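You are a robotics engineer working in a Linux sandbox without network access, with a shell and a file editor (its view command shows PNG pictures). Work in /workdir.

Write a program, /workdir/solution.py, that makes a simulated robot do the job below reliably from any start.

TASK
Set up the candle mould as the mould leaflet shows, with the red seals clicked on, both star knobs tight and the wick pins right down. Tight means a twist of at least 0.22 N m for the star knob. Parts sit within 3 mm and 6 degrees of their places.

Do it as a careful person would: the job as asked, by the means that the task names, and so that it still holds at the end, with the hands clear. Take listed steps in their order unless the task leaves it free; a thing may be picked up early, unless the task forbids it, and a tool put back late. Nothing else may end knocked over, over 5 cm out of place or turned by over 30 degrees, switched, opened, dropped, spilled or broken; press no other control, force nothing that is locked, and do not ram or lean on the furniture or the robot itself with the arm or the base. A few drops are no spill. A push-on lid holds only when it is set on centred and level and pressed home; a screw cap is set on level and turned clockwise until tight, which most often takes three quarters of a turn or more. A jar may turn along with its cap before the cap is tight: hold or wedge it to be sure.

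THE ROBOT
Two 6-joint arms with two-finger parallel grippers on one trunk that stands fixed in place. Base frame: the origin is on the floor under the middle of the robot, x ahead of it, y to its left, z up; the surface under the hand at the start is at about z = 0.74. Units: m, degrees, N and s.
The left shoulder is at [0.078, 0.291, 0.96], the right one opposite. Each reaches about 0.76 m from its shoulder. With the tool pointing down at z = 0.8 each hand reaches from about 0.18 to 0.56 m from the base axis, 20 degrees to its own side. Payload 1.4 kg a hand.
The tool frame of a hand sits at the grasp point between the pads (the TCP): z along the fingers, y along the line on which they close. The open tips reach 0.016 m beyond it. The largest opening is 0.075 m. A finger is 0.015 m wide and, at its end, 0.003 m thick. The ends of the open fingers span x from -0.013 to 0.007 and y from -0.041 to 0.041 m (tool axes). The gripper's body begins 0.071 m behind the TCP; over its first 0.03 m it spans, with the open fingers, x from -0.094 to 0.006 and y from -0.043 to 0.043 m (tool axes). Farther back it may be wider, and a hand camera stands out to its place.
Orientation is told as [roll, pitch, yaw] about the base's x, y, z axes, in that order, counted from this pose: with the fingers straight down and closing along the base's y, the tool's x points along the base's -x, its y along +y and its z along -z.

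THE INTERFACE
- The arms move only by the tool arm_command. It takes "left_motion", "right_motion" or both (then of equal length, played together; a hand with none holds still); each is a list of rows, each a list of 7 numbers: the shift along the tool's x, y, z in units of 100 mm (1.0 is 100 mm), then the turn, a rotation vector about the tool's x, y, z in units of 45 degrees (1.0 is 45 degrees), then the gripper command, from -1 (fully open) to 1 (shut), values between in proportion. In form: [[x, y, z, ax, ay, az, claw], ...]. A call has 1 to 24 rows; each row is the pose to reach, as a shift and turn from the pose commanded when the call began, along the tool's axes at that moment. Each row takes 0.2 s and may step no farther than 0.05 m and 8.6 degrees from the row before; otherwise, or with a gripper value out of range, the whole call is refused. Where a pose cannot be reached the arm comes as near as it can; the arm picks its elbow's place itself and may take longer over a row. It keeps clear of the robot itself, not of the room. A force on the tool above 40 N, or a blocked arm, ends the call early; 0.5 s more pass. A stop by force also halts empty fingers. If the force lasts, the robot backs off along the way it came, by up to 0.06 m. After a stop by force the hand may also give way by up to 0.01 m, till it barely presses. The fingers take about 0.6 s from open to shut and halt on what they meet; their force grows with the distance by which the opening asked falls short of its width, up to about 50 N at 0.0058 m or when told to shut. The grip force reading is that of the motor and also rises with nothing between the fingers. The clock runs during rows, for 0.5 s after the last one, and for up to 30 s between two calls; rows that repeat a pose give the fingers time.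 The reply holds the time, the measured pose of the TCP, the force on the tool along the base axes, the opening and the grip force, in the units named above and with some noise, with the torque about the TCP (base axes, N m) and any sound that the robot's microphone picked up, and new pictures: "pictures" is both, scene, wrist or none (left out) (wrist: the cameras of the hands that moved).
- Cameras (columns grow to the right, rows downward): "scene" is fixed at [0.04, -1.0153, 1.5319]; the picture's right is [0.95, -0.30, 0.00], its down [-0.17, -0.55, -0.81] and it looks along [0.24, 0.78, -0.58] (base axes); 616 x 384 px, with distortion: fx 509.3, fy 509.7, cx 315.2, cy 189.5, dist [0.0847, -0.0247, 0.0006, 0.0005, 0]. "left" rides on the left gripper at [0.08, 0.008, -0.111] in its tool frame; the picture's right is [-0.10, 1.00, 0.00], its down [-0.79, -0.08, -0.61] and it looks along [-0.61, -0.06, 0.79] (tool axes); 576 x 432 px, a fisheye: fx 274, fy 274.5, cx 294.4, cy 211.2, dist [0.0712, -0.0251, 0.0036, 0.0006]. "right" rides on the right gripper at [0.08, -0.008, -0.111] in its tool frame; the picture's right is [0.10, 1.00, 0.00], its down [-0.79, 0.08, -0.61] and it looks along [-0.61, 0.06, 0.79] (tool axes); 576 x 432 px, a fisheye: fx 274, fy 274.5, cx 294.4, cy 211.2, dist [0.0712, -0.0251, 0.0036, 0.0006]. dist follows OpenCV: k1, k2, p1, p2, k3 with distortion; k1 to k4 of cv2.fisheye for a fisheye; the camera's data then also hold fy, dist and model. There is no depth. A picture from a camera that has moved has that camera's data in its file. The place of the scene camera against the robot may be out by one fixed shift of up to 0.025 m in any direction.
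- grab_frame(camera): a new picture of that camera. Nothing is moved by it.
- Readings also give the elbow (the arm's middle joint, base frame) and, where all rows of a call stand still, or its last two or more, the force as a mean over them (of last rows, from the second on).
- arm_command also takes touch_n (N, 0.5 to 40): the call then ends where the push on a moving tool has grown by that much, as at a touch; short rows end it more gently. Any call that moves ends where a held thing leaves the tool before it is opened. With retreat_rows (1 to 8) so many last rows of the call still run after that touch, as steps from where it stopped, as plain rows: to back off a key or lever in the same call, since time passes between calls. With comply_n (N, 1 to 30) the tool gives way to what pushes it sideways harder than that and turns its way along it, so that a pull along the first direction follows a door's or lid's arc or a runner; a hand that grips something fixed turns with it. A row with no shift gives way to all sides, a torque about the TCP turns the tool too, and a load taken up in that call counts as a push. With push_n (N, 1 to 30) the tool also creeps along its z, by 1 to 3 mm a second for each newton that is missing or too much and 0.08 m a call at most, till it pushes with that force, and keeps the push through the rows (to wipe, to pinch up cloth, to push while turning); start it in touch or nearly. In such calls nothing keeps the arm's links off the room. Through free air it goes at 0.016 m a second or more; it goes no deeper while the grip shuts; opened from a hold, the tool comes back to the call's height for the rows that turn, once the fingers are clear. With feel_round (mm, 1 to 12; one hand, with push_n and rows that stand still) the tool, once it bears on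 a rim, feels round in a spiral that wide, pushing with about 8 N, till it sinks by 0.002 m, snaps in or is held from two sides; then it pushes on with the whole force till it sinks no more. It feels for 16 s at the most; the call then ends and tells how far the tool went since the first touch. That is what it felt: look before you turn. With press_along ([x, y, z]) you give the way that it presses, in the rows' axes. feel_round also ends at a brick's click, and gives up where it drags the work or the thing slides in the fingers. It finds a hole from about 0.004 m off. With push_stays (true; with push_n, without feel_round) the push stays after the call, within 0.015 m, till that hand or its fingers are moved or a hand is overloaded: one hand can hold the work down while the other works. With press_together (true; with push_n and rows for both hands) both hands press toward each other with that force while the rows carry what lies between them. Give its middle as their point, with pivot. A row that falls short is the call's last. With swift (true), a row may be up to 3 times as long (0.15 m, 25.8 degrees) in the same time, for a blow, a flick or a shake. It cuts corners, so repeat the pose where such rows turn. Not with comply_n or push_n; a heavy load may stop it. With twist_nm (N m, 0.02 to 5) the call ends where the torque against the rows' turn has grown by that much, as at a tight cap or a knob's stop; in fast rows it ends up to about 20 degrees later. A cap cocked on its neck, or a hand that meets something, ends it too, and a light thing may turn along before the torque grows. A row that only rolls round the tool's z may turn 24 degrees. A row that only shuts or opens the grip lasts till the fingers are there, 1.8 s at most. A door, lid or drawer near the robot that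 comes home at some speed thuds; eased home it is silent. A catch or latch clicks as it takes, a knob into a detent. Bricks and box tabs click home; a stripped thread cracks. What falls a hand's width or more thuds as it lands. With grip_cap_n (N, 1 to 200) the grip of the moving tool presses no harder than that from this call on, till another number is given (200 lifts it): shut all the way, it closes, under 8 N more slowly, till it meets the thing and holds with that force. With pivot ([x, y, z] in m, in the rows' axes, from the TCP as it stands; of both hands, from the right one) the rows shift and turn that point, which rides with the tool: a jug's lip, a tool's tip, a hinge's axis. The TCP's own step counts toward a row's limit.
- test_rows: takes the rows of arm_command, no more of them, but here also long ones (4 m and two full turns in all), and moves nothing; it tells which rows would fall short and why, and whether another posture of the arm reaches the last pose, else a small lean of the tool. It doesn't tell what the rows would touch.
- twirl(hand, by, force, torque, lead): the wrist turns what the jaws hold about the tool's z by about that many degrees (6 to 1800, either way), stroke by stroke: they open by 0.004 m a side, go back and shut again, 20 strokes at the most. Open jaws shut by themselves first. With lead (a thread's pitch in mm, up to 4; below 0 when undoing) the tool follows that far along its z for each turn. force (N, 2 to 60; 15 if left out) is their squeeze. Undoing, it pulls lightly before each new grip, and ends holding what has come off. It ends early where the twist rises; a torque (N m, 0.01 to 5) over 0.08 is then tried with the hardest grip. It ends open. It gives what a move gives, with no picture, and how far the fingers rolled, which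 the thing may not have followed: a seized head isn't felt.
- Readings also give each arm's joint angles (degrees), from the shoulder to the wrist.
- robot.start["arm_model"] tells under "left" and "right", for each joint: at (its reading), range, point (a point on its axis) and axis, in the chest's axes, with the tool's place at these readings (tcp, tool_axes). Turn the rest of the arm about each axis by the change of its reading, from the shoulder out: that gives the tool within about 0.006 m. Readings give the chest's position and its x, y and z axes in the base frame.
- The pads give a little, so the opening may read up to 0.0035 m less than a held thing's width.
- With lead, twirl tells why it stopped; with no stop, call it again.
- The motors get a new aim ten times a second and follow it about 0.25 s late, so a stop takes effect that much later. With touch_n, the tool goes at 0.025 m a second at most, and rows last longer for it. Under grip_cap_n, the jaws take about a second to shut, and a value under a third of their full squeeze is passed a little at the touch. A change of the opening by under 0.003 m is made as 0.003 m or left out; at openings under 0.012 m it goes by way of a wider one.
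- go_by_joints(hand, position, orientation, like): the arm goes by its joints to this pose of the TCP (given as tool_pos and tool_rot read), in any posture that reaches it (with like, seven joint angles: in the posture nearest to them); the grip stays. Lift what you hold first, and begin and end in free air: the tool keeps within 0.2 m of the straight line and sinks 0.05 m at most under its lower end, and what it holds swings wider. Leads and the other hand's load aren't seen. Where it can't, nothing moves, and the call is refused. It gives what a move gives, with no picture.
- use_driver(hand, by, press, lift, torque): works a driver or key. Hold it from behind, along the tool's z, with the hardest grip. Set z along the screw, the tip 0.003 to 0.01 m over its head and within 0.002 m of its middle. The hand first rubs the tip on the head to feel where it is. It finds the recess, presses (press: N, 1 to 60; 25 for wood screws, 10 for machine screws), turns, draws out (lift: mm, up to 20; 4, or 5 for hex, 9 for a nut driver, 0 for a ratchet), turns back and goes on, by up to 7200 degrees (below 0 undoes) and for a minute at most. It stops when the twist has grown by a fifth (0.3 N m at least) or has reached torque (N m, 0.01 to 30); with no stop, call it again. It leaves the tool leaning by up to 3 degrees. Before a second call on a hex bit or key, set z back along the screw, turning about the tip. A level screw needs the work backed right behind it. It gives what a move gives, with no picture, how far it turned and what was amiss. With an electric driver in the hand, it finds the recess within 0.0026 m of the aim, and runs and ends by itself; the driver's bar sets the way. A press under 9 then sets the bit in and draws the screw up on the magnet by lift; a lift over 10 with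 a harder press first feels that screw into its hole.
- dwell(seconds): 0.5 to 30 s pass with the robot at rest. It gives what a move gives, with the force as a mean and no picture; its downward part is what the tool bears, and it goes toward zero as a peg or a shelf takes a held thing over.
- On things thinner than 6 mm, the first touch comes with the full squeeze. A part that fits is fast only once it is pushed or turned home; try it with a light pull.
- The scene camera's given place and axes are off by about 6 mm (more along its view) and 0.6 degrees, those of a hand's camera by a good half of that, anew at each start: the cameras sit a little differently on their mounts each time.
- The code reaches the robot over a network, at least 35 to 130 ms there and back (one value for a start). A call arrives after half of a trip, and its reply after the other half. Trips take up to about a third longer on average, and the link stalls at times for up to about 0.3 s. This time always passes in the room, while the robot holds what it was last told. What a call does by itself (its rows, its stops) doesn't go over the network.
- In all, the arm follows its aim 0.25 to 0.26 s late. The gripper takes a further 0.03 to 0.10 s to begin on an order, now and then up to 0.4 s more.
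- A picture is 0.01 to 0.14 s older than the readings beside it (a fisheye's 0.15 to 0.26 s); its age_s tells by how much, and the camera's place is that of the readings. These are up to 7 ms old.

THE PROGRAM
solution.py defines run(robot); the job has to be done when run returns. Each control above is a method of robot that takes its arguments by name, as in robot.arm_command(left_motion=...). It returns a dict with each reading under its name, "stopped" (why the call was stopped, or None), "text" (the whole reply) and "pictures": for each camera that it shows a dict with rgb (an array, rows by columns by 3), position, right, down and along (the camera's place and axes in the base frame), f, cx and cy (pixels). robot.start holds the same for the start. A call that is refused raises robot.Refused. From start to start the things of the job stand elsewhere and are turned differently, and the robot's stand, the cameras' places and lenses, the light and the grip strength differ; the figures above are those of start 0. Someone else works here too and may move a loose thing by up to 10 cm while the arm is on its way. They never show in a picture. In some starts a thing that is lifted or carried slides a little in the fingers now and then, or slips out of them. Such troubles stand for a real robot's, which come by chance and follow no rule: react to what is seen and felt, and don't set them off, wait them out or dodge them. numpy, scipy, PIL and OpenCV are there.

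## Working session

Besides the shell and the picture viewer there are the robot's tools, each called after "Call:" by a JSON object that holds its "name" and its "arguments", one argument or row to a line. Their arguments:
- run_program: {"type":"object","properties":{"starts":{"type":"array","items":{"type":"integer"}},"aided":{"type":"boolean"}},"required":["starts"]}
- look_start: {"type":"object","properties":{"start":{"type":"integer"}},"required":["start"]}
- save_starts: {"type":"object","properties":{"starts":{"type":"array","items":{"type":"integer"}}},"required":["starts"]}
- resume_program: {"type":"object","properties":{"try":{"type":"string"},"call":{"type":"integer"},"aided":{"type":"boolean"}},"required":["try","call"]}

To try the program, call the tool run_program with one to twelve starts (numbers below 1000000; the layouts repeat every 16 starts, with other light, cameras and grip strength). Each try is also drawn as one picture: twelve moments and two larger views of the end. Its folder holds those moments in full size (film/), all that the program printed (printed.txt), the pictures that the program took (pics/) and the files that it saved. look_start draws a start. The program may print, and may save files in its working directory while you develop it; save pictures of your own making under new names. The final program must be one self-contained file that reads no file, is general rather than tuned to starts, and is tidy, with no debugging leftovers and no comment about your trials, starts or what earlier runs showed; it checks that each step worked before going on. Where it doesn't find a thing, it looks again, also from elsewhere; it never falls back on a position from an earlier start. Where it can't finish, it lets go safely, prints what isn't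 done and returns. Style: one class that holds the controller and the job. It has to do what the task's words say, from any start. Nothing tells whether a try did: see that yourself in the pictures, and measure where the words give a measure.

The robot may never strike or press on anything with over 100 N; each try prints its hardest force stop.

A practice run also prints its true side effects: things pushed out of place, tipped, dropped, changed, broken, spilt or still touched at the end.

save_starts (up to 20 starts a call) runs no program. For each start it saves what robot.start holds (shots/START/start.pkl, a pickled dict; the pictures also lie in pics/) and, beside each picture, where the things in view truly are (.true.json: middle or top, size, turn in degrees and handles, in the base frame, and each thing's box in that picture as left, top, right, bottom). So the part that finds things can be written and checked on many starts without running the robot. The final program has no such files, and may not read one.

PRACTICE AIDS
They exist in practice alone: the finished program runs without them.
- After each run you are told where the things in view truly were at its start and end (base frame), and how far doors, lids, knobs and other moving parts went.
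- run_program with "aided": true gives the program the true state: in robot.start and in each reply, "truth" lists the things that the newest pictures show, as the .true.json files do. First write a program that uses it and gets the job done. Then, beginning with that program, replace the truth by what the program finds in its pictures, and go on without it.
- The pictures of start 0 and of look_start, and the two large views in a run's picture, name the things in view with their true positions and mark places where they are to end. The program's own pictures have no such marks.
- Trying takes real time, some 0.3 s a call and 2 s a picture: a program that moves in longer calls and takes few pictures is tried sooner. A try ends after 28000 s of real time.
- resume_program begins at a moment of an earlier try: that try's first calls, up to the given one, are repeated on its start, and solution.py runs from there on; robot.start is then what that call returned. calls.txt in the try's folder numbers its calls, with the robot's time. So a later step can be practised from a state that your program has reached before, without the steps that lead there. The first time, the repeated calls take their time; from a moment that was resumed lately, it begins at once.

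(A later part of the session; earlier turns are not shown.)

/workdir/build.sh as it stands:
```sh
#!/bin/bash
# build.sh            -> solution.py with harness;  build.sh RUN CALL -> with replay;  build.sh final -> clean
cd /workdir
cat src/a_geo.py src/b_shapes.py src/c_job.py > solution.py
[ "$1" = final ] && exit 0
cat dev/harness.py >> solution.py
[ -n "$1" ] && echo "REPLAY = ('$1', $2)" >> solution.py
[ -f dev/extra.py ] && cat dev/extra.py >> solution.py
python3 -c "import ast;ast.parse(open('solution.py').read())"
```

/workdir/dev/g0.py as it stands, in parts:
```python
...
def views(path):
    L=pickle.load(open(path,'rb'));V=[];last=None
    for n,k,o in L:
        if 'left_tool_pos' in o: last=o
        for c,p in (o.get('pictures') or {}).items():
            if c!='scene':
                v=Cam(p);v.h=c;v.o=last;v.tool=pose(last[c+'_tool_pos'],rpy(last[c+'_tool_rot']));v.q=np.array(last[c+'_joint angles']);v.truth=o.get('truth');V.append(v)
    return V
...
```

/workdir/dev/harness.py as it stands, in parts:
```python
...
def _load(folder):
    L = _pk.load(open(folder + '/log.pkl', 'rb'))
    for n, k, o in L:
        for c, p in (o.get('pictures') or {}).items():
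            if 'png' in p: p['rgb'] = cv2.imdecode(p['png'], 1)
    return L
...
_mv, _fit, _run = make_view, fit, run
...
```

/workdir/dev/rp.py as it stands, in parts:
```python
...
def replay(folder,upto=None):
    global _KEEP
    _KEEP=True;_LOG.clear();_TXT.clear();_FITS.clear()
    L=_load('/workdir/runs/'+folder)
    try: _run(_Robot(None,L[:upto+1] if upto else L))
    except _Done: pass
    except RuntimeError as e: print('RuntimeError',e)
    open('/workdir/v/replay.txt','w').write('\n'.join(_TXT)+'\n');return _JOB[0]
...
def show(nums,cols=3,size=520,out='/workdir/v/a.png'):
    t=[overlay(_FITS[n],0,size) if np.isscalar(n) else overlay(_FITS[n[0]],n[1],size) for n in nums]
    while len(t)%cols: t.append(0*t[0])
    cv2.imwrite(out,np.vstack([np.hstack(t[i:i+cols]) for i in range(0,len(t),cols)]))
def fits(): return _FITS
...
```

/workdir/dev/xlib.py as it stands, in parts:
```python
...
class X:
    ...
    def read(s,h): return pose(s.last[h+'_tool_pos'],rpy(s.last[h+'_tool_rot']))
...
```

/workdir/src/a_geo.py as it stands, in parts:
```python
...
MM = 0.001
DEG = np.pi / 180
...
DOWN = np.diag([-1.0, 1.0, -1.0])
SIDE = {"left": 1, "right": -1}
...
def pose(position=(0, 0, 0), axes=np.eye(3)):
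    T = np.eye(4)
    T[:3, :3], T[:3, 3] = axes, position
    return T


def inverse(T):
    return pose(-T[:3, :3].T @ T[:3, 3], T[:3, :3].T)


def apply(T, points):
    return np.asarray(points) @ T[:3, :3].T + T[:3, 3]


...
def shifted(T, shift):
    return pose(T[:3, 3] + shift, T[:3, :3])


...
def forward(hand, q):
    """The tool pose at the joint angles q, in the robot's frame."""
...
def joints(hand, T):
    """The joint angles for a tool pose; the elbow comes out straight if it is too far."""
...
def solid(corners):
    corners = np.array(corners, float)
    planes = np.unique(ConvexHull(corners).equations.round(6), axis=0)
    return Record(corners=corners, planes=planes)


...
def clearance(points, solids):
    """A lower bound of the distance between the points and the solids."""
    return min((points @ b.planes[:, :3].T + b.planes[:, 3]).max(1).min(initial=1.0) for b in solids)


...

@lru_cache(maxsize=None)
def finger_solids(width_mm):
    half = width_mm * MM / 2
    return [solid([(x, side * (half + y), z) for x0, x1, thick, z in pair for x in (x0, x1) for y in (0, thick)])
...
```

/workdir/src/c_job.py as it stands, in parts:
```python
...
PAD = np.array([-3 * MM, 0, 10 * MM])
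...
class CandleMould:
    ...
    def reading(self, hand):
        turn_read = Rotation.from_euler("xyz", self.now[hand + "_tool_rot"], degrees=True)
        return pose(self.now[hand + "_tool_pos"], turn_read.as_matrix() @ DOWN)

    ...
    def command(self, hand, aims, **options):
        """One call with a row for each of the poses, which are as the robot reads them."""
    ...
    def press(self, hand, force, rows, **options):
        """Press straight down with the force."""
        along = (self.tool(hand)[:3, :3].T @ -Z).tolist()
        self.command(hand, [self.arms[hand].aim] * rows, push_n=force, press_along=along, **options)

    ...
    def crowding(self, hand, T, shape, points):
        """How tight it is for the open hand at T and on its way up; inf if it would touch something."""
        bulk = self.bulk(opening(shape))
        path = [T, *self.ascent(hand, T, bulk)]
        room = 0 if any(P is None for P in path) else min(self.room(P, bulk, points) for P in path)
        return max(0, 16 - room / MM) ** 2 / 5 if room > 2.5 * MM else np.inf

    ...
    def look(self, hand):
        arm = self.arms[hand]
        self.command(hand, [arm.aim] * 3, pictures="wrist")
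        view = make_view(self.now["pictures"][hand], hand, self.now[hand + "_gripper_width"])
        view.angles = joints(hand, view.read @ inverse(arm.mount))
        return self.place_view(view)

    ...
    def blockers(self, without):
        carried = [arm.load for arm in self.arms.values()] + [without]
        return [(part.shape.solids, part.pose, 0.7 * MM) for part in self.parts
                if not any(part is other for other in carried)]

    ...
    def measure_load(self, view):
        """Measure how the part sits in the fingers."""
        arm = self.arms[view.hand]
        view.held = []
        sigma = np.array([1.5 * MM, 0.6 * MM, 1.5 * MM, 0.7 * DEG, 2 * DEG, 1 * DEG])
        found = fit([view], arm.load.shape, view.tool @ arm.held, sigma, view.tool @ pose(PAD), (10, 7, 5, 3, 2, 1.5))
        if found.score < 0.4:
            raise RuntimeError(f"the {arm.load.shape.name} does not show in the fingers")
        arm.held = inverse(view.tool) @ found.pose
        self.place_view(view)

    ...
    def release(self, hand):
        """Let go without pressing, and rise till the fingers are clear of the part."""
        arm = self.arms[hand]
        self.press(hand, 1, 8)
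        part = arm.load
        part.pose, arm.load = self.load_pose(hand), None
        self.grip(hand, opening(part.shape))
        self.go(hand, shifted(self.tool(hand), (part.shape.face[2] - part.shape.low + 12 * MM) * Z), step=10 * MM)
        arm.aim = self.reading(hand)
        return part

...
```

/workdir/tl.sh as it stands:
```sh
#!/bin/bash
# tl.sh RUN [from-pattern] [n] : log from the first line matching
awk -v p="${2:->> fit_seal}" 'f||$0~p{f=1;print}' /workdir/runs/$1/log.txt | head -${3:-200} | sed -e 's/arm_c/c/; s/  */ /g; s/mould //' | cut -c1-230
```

```bash
cd /workdir && ./tl.sh 009_start0 ">> install" 110
```

```text
>> install seal
>> plan seal
 plan left cost 4 tilt 0 from [40 183] to [0 30]
>> take
#42 116s l c2 [-35.1 38.8 207.2] [27 -2 -5] F [0 -0 0] [-0.04 -0.02 -0.01] w60.2 0N 
#43 118s l c9 [39.9 181.4 174.2] [0 -1 -0] F [1 -1 1] [-0.01 -0.01 0.06] w60.2 0N 
#44 119s l c3P [39.9 181.6 173.8] [0 -0 -0] F [0 0 1] [-0.02 -0.05 0.04] w60.2 0N 
 fit seal v[44] s1.00/88 b-0.0 [39.8 181.5 0.0][0.0 -0.0 -0.0] d [0.2 -1.6 0.0] [0.0 -0.0 0.0]
#45 122s l c8 [32.6 183.6 48.4] [-0 0 -0] F [-0 -0 2] [0.02 -0.01 0.00] w60.2 0N 
#46 123s l c3P [32.5 183.7 48.3] [-0 0 -0] F [-1 0 1] [0.01 0.02 0.07] w60.2 0N 
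 fit seal v[46] s1.00/89 b-0.2 [38.9 181.8 0.5][0.0 -0.0 -0.0] d [-0.9 0.3 0.5] [0.0 -0.0 0.0]
#47 124s l c1 [35.8 181.1 45.5] [-0 0 0] F [-3 2 0] [0.00 -0.02 0.07] w60.2 0N 
#48 125s l c5 {'touch_n': 12} [35.5 181.6 25.4] [-0 0 0] F [-0 0 1] [-0.03 0.03 0.01] w60.2 0N 
#49 127s l c3 [34.8 182.4 16.9] [-0 0 0] F [2 -0 2] [0.11 -0.04 0.00] w60.2 0N 
#50 128s l c2 {'grip_cap_n': 20} [35.1 182.6 17.2] [-0 0 0] F [0 0 0] [-0.02 -0.02 -0.02] w39.7 19N 
#51 130s l c4 [35.5 182.5 35.8] [-0 0 0] load[39.3 181.6 18.6][-0.0 0.0 -0.0] F [3 -2 -2] [0.01 0.06 -0.03] w39.7 18N 
 true seal [40 183 28] 161.0 0 foot 18
#52 131s l c3P [35.2 182.6 35.7] [-0 0 0] load[39.0 181.9 18.5][0.1 0.1 -0.0] F [0 -1 -1] [0.01 -0.02 0.01] w39.7 18N 
 true seal [40 183 28] 161.0 0 foot 18
 fit seal v[52] s0.61/62 b-0.1 [40.4 182.1 19.1][0.1 -1.9 0.1] d [1.6 0.4 0.5] [0.0 -1.9 0.0]
>> bring left
#53 137s l c24 [18.8 112.7 175.1] [-80 -1 3] load[20.0 107.1 158.5][-0.2 -4.0 -79.9] F [-4 2 -2] [-0.02 0.00 0.02] w39.7 19N 
 true seal [20 109 168] 81.0 3 foot 157
#54 141s l c18 [4.8 31.2 46.2] [-135 2 1] load[1.1 28.0 29.3][0.3 -0.4 -134.9] F [-0 1 1] [0.04 0.00 -0.03] w40.6 24N 
 true seal [2 29 40] 26.0 2 foot 29
>> line_up left
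#55 142s l c3P [3.7 31.6 44.8] [-135 2 1] load[0.0 28.4 27.9][0.2 -0.3 -135.0] F [2 -1 1] [0.03 -0.03 0.02] w42.2 22N 
 true seal [1 30 38] 25.0 2 foot 27
 fit seal v[55] s0.88/74 b-0.2 [1.6 27.9 27.7][0.1 -0.7 -134.8] d [0.6 -0.2 0.2] [-0.3 0.1 0.1]
 fit base v[55] s0.89/253 b0.3 [-0.1 -2.7 0.3][-0.2 0.2 0.0] d [-0.1 -2.7 0.3] [-0.2 0.2 0.0]
#56 143s l c1 [4.4 32.6 42.2] [-135 2 0] load[1.3 29.3 25.4][0.1 -0.2 -134.9] F [-3 4 0] [0.00 0.00 -0.02] w42.2 23N 
 true seal [2 28 36] 25.0 2 foot 25
#57 144s l c3P [4.8 32.3 42.4] [-135 2 0] load[1.7 29.0 25.7][0.1 -0.3 -134.9] F [-2 3 -0] [0.00 -0.07 -0.02] w42.2 22N 
 true seal [2 28 36] 25.0 2 foot 25
 fit seal v[57] s0.88/73 b-0.1 [3.0 29.1 25.6][0.0 -1.0 -134.9] d [0.1 0.1 0.3] [-0.5 -0.0 0.0]
 fit base v[57] s0.90/252 b0.4 [-0.8 -0.9 0.0][-0.0 0.3 -0.0] d [-0.8 -0.9 0.0] [-0.0 0.3 -0.0]
#58 145s l c1 [3.7 32.8 42.7] [-135 3 0] load[0.7 29.7 26.2][-0.2 -0.4 -134.8] F [-2 4 0] [0.00 -0.01 -0.01] w42.2 23N 
 true seal [1 29 36] 25.0 2 foot 25
#59 146s l c3P [3.8 32.8 42.7] [-135 3 0] load[0.8 29.7 26.2][-0.2 -0.4 -134.8] F [-3 3 0] [-0.01 0.01 -0.03] w42.2 23N 
 true seal [1 29 36] 25.0 2 foot 25
 fit seal v[59] s0.90/73 b-0.0 [2.0 29.9 26.3][0.5 -0.6 -134.8] d [0.2 0.0 0.3] [0.1 -0.4 0.0]
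 fit base v[59] s0.90/253 b0.4 [-0.7 -0.6 0.3][0.0 0.2 -0.1] d [-0.7 -0.6 0.3] [0.0 0.2 -0.1]
#60 147s l c1 [2.5 32.8 42.5] [-135 3 -0] load[-0.5 29.8 26.3][0.2 -0.0 -135.1] F [-2 3 0] [0.01 -0.04 -0.01] w42.2 23N 
 true seal [0 29 36] 25.0 2 foot 25
#61 149s l c3P [2.5 32.7 42.5] [-135 3 -0] load[-0.4 29.7 26.3][0.2 -0.0 -135.1] F [-2 2 1] [0.00 0.00 0.05] w42.2 22N 
 true seal [0 29 36] 25.0 2 foot 25
 fit seal v[61] s0.89/73 b-0.0 [0.9 29.7 26.1][0.4 -0.5 -135.0] d [0.0 0.0 0.0] [-0.2 -0.2 0.0]
 fit base v[61] s0.89/252 b0.4 [-0.5 -0.7 0.0][0.0 0.2 -0.0] d [-0.5 -0.7 0.0] [0.0 0.2 -0.0]
#62 150s l c1 [2.4 34.0 43.0] [-135 2 -0] load[-0.5 31.1 26.9][0.0 -0.2 -134.9] F [-2 3 0] [-0.01 -0.02 0.02] w42.2 22N 
 true seal [-1 29 37] 25.0 2 foot 25
#63 151s l c3P [2.5 33.9 43.0] [-135 2 -0] load[-0.4 31.0 26.8][0.0 -0.2 -134.9] F [-2 3 1] [-0.03 -0.01 -0.02] w42.2 23N 
 true seal [-1 29 36] 25.0 2 foot 25
 fit seal v[63] s0.91/74 b0.0 [0.8 31.1 26.9][-0.1 -0.7 -134.9] d [0.1 0.1 0.2] [-0.4 0.0 0.0]
 fit base v[63] s0.90/251 b0.3 [0.2 0.2 0.1][-0.0 0.2 0.1] d [0.2 0.2 0.1] [-0.0 0.2 0.1]
>> fit_seal left
#64 153s l c6 {'touch_n': 5} [2.3 33.6 33.0] [-135 3 -1] load[-0.6 30.9 17.0][0.1 0.1 -135.1] F [-3 3 0] [-0.01 -0.03 -0.01] w42.2 23N stopped in row 6 (left hand): the force on the tool changed by as much as was asked; the comman
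 true seal [0 30 27] 25.0 3 foot 15
#65 156s l c12 {'push_n': 27, 'press_along': [-0.05, 0.02, 1.0]} [2.9 35.4 25.4] [-135 5 -1] load[0.4 33.1 9.3][2.2 1.3 -135.0] F [-8 2 26] [-0.90 -0.43 -0.25] w42.2 23N heard: snap
 true seal [0 30 24] 25.0 1 foot 14
>> release left
#66 158s l c8 {'push_n': 1, 'press_along': [-0.08, 0.02, 1.0]} [3.5 34.7 30.2] [-135 4 -1] load[0.8 32.1 14.2][1.0 0.2 -134.6] F [-2 1 4] [-0.06 -0.07 0.04] w42.2 23N heard: pop
 true seal [0 30 24] 25.0 1 foot 14
#67 159s l c2 [0.1 38.2 31.1] [-135 4 -2] F [-2 0 5] [-0.10 -0.03 -0.05] w60.2 0N heard: snap
#68 161s l c3 [-0.5 39.4 54.9] [-136 3 -2] F [-2 2 1] [0.02 -0.02 0.03] w60.2 0N 
>> check left seal
#69 162s l c3P [-0.2 38.9 55.8] [-136 3 -2] F [-2 2 -0] [0.00 -0.06 0.00] w60.2 0N 
 fit base v[69] s0.89/258 b0.3 [0.9 1.2 -0.2][-0.0 0.2 0.3] d [0.9 1.2 -0.2] [-0.0 0.2 0.3]
 fit seal v[69] s0.92/73 b-0.5 [-0.3 29.5 12.4][-0.2 -1.9 -135.0] d [-0.3 -0.5 -0.6] [-1.4 -0.5 0.0]
>> plan seal
 plan right cost 13 tilt 5 from [-58 151] to [0 -30]
>> take
#70 169s l c24 [-81.0 486.8 277.1] [-12 -7 6] F [2 1 1] [-0.01 0.02 -0.03] w60.2 0N 
#71 172s l c11 [-232.3 532.8 277.2] [50 -12 1] F [2 1 1] [0.01 -0.01 0.00] w60.2 0N 
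#72 173s r c2 [-231.1 -382.1 278.5] [-52 -12 -0] F [0 1 0] [0.01 0.02 0.00] w60.2 0N 
#73 179s r c24 [18.2 -26.2 230.0] [45 -9 -1] F [2 0 2] [-0.04 0.04 0.00] w60.2 0N 
#74 181s r c8 [-55.7 147.4 171.9] [75 -8 -1] F [2 2 1] [0.03 0.03 -0.05] w60.2 0N 
#75 182s r c3P [-56.0 146.8 171.2] [75 -8 -1] F [1 1 1] [0.02 -0.01 0.01] w60.2 0N 
 fit seal v[75] s1.00/89 b-0.0 [-57.7 152.1 0.1][0.1 0.0 75.0] d [0.7 1.2 0.1] [0.0 0.0 -0.0]
#76 184s r c8 [-61.5 146.5 48.8] [75 -5 0] F [0 -0 1] [0.00 0.04 0.00] w60.2 0N 
#77 186s r c3P [-61.5 146.5 48.9] [75 -5 0] F [1 -0 1] [-0.03 0.04 0.02] w60.2 0N 
 fit seal v[77] s0.96/89 b-0.3 [-60.0 152.3 0.2][-0.0 -0.1 75.0] d [-2.3 0.2 0.2] [-0.0 -0.1 -0.0]
#78 186s r c1 [-61.9 147.2 46.7] [75 -5 0] F [-3 -3 0] [-0.04 -0.01 0.05] w60.2 0N 
#79 188s r c5 {'touch_n': 12} [-61.4 148.4 25.5] [75 -5 0] F [0 -0 2] [-0.01 0.05 0.01] w60.2 0N 
#80 189s r c3 [-60.0 148.9 21.0] [75 -5 0] F [1 -0 1] [-0.04 0.00 -0.01] w60.2 0N 
#81 191s r c2 {'grip_cap_n': 20} [-60.6 149.7 20.6] [75 -5 0] F [1 1 0] [0.01 0.03 0.07] w39.7 18N 
#82 193s r c4 [-60.4 148.9 38.0] [75 -5 0] load[-59.7 151.5 17.4][-0.0 -0.1 75.0] F [3 3 -1] [0.03 0.04 0.02] w39.7 18N 
 true seal [-58 151 28] 3.0 0 foot 18
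#83 194s r c3P [-60.4 148.9 37.9] [75 -5 0] load[-59.7 151.5 17.3][-0.0 -0.2 74.9] F [2 2 -1] [-0.03 -0.01 -0.01] w39.7 18N 
 true seal [-58 151 28] 3.0 0 foot 18
 fit seal v[83] s0.74/63 b-0.0 [-57.6 153.4 17.7][1.5 -2.3 74.9] d [0.7 2.6 0.9] [2.4 -0.7 0.0]
>> bring right
#84 198s r c16 [-3.4 -35.8 47.0] [90 -2 0] load[-3.6 -31.3 27.2][-0.0 0.1 89.7] F [-1 0 1] [-0.01 -0.02 -0.01] w41.0 24N 
 true seal [0 30 24] 25.0 0 foot 14
 true seal [-2 -33 39] 18.0 2 foot 28
>> line_up right
#85 199s r c3P [-3.0 -35.3 46.3] [90 -2 0] load[-3.2 -30.9 26.4][0.0 0.2 90.0] F [-2 -0 0] [0.03 0.02 0.01] w42.2 22N 
 true seal [0 30 24] 25.0 0 foot 14
 true seal [-1 -33 38] 18.0 2 foot 27
 fit seal v[85] s0.39/73 b-0.3 [-1.7 -32.6 25.9][-0.9 1.0 90.0] d [-0.1 -0.9 0.3] [-1.0 -0.1 0.0]
!! line_up the seal does not show in the fingers
!! bring the seal does not show in the fingers
!! install the seal does not show in the fingers
Traceback (most recent call last):
 File "solution.py", line 1179, in run
 try: _run(_Robot(robot, _load('/workdir/runs/' + REPLAY[0])[:REPLAY[1] + 1] if REPLAY else ()))
 ~~~~^^^^^^^^^^^^^^^^^^^^^^^^^^^^^^^^^^^^^^^^^^^^^^^^^^^^^^^^^^^^^^^^^^^^^^^^^^^^^^^^^^^^^^
 File "solution.py", line 1098, in run
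 CandleMould(robot).run()
 ~~~~~~~~~~~~~~~~~~~~~~^^
 File "solution.py", line 1092, in run
```

```bash
cd /workdir && python3 - <<'E'
import sys;sys.path.insert(0,'dev')
from rp import *
replay('009_start0')
F=fits();pick=[i for i,f in enumerate(F) if f.views[0].n in (52,55,69,83,85) and len(f.views)==1]
print([(i,F[i].views[0].n,F[i].shape.name) for i in pick])
show([i for i in pick if F[i].shape.name=='seal']+[pick[2]],3,440)
E
```

```text
RuntimeError the seal does not show in the fingers
[(49, 52, 'seal'), (50, 55, 'seal'), (51, 55, 'mould base'), (60, 69, 'mould base'), (61, 69, 'seal'), (64, 83, 'seal'), (65, 85, 'seal')]
```

View /workdir/v/a.png

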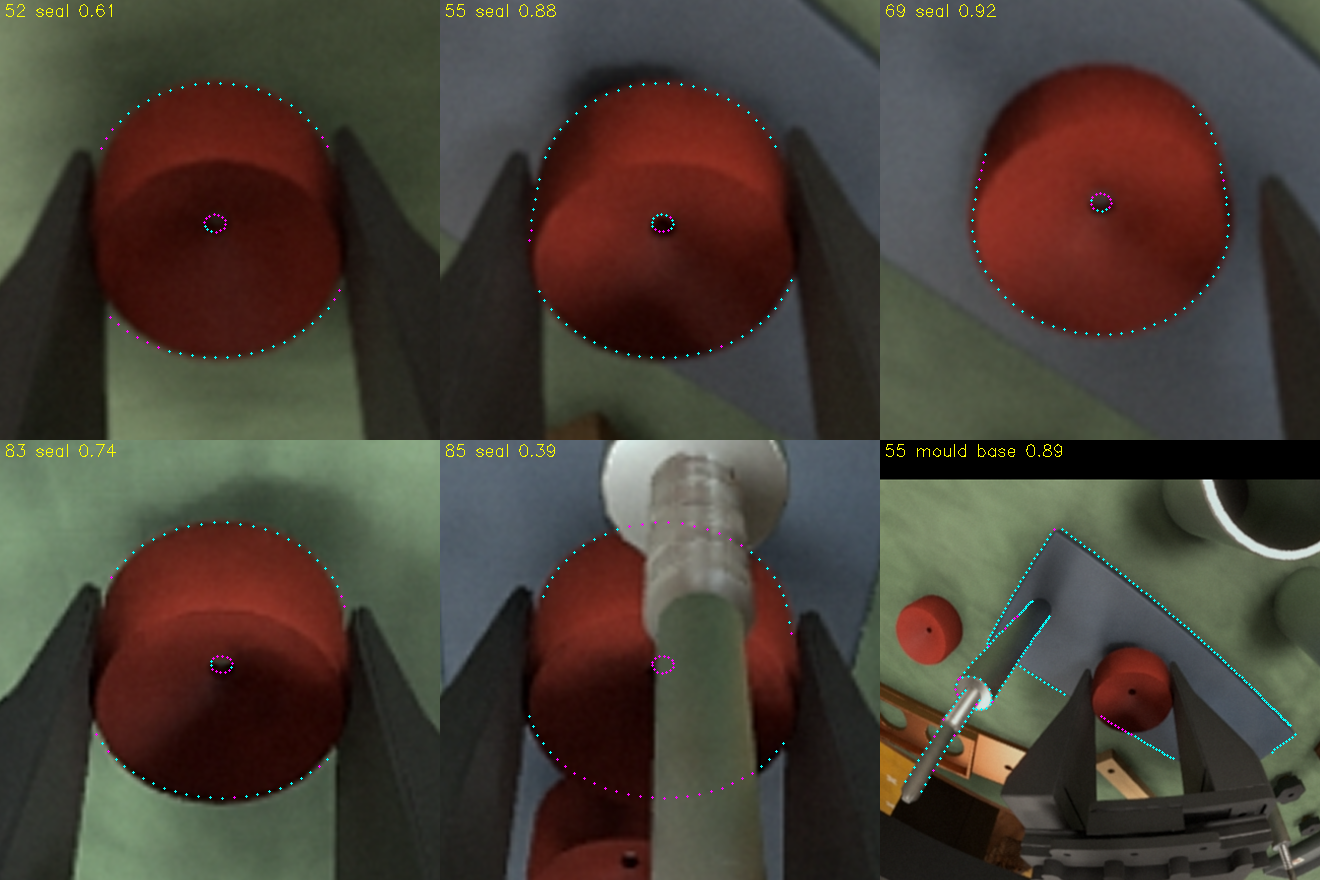

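```bash
cd /workdir && python3 - <<'E'
import sys;sys.path.insert(0,'dev')
from rp import *
import rp
L=rp._load('runs/009_start0')
rd=lambda o,h:pose(o[h+'_tool_pos'],Rotation.from_euler('xyz',o[h+'_tool_rot'],degrees=True).as_matrix()@DOWN)
for i,(n,k,o) in enumerate(L):
    for h,p in (o.get('pictures') or {}).items():
        if h=='scene' or i in range(10,35): continue
        v=rp._mv(p,h,.07);M=inverse(rd(o,h))@v.read
        print(i,h[0],o[h+'_tool_rot'],M[:3,3]*1e3,Rotation.from_matrix(M[:3,:3]).as_rotvec()/DEG,np.array(p['position']),p.get('age_s'),o['chest position'])
E
```

```text
0 r [0.5, -0.2, 0.2] [  79.04   -7.25 -111.24] [-30.59 -27.77  81.07] [ 0.22 -0.15  1.11] 0.224 [0.0, -0.0, 0.96]
0 l [-0.4, 0.0, -0.2] [  79.83    7.85 -109.96] [-28.41 -31.44  91.77] [0.22 0.16 1.12] 0.22 [0.0, -0.0, 0.96]
4 r [0.2, -1.1, 21.5] [  79.03   -8.06 -110.87] [-30.56 -27.78  81.04] [ 0.35 -0.19  1.06] 0.228 [0.0, -0.0, 0.96]
6 r [-2.8, -1.8, 104.8] [  80.2    -8.87 -110.87] [-30.47 -27.73  81.08] [ 0.46 -0.14  1.07] 0.234 [0.0, -0.0, 0.96]
8 r [-4.4, -7.9, 51.5] [  79.35   -8.28 -110.65] [-30.53 -27.74  81.03] [ 0.43 -0.25  1.05] 0.226 [0.0, -0.0, 0.96]
35 l [-0.4, -2.4, -35.6] [  80.04    7.93 -109.91] [-28.48 -31.4   91.8 ] [0.32 0.33 1.06] 0.208 [0.0, -0.0, 0.96]
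37 l [-2.1, -2.0, -24.8] [  80.06    8.14 -109.93] [-28.5  -31.34  91.74] [0.2  0.19 1.06] 0.218 [0.0, -0.0, 0.96]
39 l [-1.8, -3.3, -57.3] [  79.85    8.05 -109.79] [-28.56 -31.37  91.82] [0.25 0.03 1.05] 0.216 [0.0, -0.0, 0.96]
41 l [-9.0, -1.9, 26.2] [  80.15    7.72 -109.67] [-28.45 -31.48  91.72] [ 0.31 -0.06  1.06] 0.216 [0.0, -0.0, 0.96]
44 l [-3.1, -2.4, 0.1] [  79.87    7.52 -109.81] [-28.53 -31.43  91.75] [0.39 0.12 1.02] 0.221 [0.0, -0.0, 0.96]
46 l [-2.8, -1.8, -0.2] [  80.15    7.65 -109.88] [-28.48 -31.37  91.78] [0.38 0.12 0.9 ] 0.211 [0.0, -0.0, 0.96]
52 l [-2.3, -1.6, -0.3] [  80.24    7.56 -109.97] [-28.48 -31.45  91.7 ] [0.39 0.12 0.88] 0.192 [0.0, -0.0, 0.96]
55 l [3.2, 0.8, -135.2] [  80.11    8.34 -109.7 ] [-28.45 -31.22  91.77] [0.49 0.   0.9 ] 0.209 [0.0, -0.0, 0.96]
57 l [3.0, 0.8, -135.2] [  80.61    8.3  -109.6 ] [-28.51 -31.28  91.79] [ 0.49 -0.    0.9 ] 0.216 [0.0, -0.0, 0.96]
59 l [2.6, 0.8, -135.2] [  80.47    8.26 -109.93] [-28.42 -31.25  91.84] [ 0.49 -0.    0.9 ] 0.219 [0.0, -0.0, 0.96]
61 l [2.2, 0.9, -135.5] [  80.76    8.41 -109.7 ] [-28.51 -31.3   91.78] [ 0.49 -0.    0.9 ] 0.212 [0.0, -0.0, 0.96]
63 l [2.0, 0.7, -135.4] [  80.44    8.24 -109.9 ] [-28.44 -31.25  91.76] [ 0.49 -0.    0.9 ] 0.192 [0.0, -0.0, 0.96]
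69 l [0.5, 1.3, -135.5] [  80.44    8.27 -110.04] [-28.51 -31.31  91.79] [0.49 0.   0.91] 0.193 [0.0, -0.0, 0.96]
75 r [-1.8, -11.4, 76.6] [  79.49   -8.46 -110.79] [-30.48 -27.78  81.11] [ 0.36 -0.02  1.01] 0.218 [0.0, -0.0, 0.96]
77 r [-0.4, -8.7, 76.8] [  79.82   -8.84 -110.89] [-30.52 -27.73  81.05] [ 0.36 -0.01  0.89] 0.244 [0.0, -0.0, 0.96]
83 r [-0.4, -8.7, 76.6] [  79.34   -8.96 -110.82] [-30.54 -27.69  81.04] [ 0.36 -0.01  0.88] 0.216 [0.0, -0.0, 0.96]
85 r [-1.7, -4.6, 91.7] [  79.87   -8.76 -110.65] [-30.5  -27.73  81.04] [ 0.44 -0.19  0.89] 0.237 [0.0, -0.0, 0.96]
```

```bash
cd /workdir && python3 - <<'E'
import sys;sys.path.insert(0,'dev')
from rp import *
import rp
rd=lambda o,h:pose(o[h+'_tool_pos'],Rotation.from_euler('xyz',o[h+'_tool_rot'],degrees=True).as_matrix()@DOWN)
for run in('009_start0','006_start0'):
  L=rp._load('runs/'+run)
  for H in SIDE:
    A=[];B=[];C=[]
    for i,(n,k,o) in enumerate(L):
        p=(o.get('pictures') or {}).get(H)
        if not p: continue
        v=rp._mv(p,H,.07);F=forward(H,np.delete(o[H+'_joint angles'],2)*DEG)
        A.append((rd(o,H)-F)[:3,3]*1e3);B.append((inverse(F)@v.read)[:3,3]*1e3);C.append((inverse(rd(o,H))@v.read)[:3,3]*1e3)
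    print(run,H,'reading-FK',np.mean(A,0),np.std(A,0),'cam|FK',np.mean(B,0),np.std(B,0),'cam|reading',np.mean(C,0),np.std(C,0))
E
```

```text
009_start0 left reading-FK [-0.01  0.    0.13] [0.23 0.28 0.26] cam|FK [  80.24    8.   -109.98] [0.26 0.33 0.21] cam|reading [  80.23    8.05 -109.84] [0.25 0.29 0.12]
009_start0 right reading-FK [ 0.08 -0.01  0.  ] [0.18 0.27 0.21] cam|FK [  79.55   -8.04 -110.84] [0.29 0.79 0.19] cam|reading [  79.53   -8.02 -110.85] [0.33 0.73 0.15]
006_start0 left reading-FK [-0.    0.   -0.04] [0.26 0.2  0.22] cam|FK [  80.27    8.08 -109.86] [0.22 0.3  0.23] cam|reading [  80.3     8.01 -109.88] [0.23 0.27 0.16]
006_start0 right reading-FK [ 0.13 -0.04 -0.01] [0.17 0.19 0.18] cam|FK [  79.57   -8.02 -110.85] [0.32 0.78 0.21] cam|reading [  79.58   -7.94 -110.88] [0.35 0.63 0.13]
```

```bash
cd /workdir && cat > dev/ed.py <<'E'
# tiny edit helpers:  from ed import *;  sub('c_job', old, new);  cut('c_job', first_marker, next_marker, new)
import glob
def path(f): return (glob.glob(f'/workdir/src/{f}*.py') or [f'/workdir/dev/{f}.py'])[0]
def sub(f,old,new):
    s=open(path(f)).read();assert s.count(old)==1,(s.count(old),old);open(path(f),'w').write(s.replace(old,new))
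def cut(f,a,b,new):
    s=open(path(f)).read();assert s.count(a)==1,(s.count(a),a);i=s.index(a);j=s.index(b,i+1) if b else len(s);open(path(f),'w').write(s[:i]+new+s[j:])
E
python3 - <<'E'
import sys;sys.path.insert(0,'dev')
from ed import *
sub('c_job','view.angles = joints(hand, view.read @ inverse(arm.mount))','view.angles = joints(hand, self.reading(hand))')
sub('c_job','''        self.press(hand, 1, 8)
''','''        for _ in range(6):
            force = self.now[hand + "_wrist_force"][2]
            if force > 8:
                self.command(hand, [shifted(arm.aim, (force - 4) / 2 * MM * Z)])
''')
sub('c_job','part.shape.low + 12 * MM) * Z), step=10 * MM)','part.shape.low + 16 * MM) * Z), step=10 * MM)')
sub('c_job','''view.tool @ pose(PAD), (10, 7, 5, 3, 2, 1.5))
        if found.score < 0.4:''','''view.tool @ pose(PAD), (10, 7, 5, 3, 2, 1.5),
                    self.blockers(None))
        if found.score < 0.25:''')
sub('c_job','''        return max(0, 16 - room / MM) ** 2 / 5 if room > 2.5 * MM else np.inf''','''        blind = clearance(apply(inverse(T), points), LINE_OF_SIGHT) < 0
        return max(0, 16 - room / MM) ** 2 / 5 + 15 * blind if room > 2.5 * MM else np.inf''')
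sub('a_geo','''

@lru_cache''','''LINE_OF_SIGHT = [solid([(0.08, side * 0.012, -0.111) for side in (-1, 1)]
                       + [(x, side * 0.018, z) for x, z in ((0.012, -0.04), (0.04, -0.015)) for side in (-1, 1)])]


@lru_cache''')
E
./build.sh
```

```text
(no output)
```

Call:
{"name": "run_program", "arguments": {
  "starts": [0],
  "aided": true
}}

```text
start 0: the program ran to its end; ended at 417 s after 219 calls; force stops 0; side effects: cm knob is still touched; picture: runs/010_start0/film.png
truly, at the start (base frame, m): mould tube middle [0.54, -0.013, 0.78], turned -60.0 degrees; wick pin middle [0.506, -0.248, 0.811], turned -63.0 degrees; mould tube middle [0.541, -0.106, 0.78], turned -84.0 degrees; wick pin middle [0.525, -0.29, 0.811], turned -63.0 degrees; pouring plate middle [0.27, 0.066, 0.747], turned -79.0 degrees; wick bar middle [0.319, -0.181, 0.746], turned -111.0 degrees; mould seal middle [0.475, 0.108, 0.75], turned 161.0 degrees; star knob middle [0.431, -0.255, 0.75], turned -90.0 degrees; mould seal middle [0.377, 0.076, 0.75], turned 3.0 degrees; star knob middle [0.407, -0.376, 0.75], turned -54.0 degrees; mould base middle [0.435, -0.075, 0.806], turned -90.0 degrees; pin block middle [0.515, -0.269, 0.762], turned -63.0 degrees; mould leaflet middle [0.711, -0.075, 0.873], turned -84.0 degrees; brass link middle [0.513, 0.463, 0.76], turned -90.0 degrees
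truly, at the end (base frame, m): mould tube middle [0.435, -0.045, 0.794], turned -67.0 degrees; wick pin middle [0.506, -0.248, 0.811], turned -63.0 degrees; mould tube middle [0.436, -0.105, 0.794], turned 23.0 degrees; wick pin middle [0.525, -0.29, 0.811], turned -63.0 degrees; pouring plate middle [0.436, -0.075, 0.842], turned -90.0 degrees; wick bar middle [0.319, -0.181, 0.746], turned -111.0 degrees; star knob middle [0.431, -0.255, 0.75], turned -90.0 degrees; star knob middle [0.436, -0.173, 0.884], turned 60.0 degrees; mould base middle [0.435, -0.075, 0.806], turned -90.0 degrees; pin block middle [0.515, -0.269, 0.762], turned -63.0 degrees; mould leaflet middle [0.711, -0.075, 0.873], turned -84.0 degrees; scrap tray middle [0.42, -0.51, 0.752], turned -90.0 degrees; brass link middle [0.513, 0.463, 0.76], turned -90.0 degrees; brass link middle [0.513, 0.507, 0.76], turned -90.0 degrees
 **k)
             ~^^^^^^^^^^^^
  File "solution.py", line 1087, in install
    seat(plan.hand, goal)
    ~~~~^^^^^^^^^^^^^^^^^
  File "solution.py", line 1173, in g
    try: r = f(s, *a, **k)
             ~^^^^^^^^^^^^
  File "solution.py", line 1075, in fit_knob
    raise SystemError
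SystemError
```

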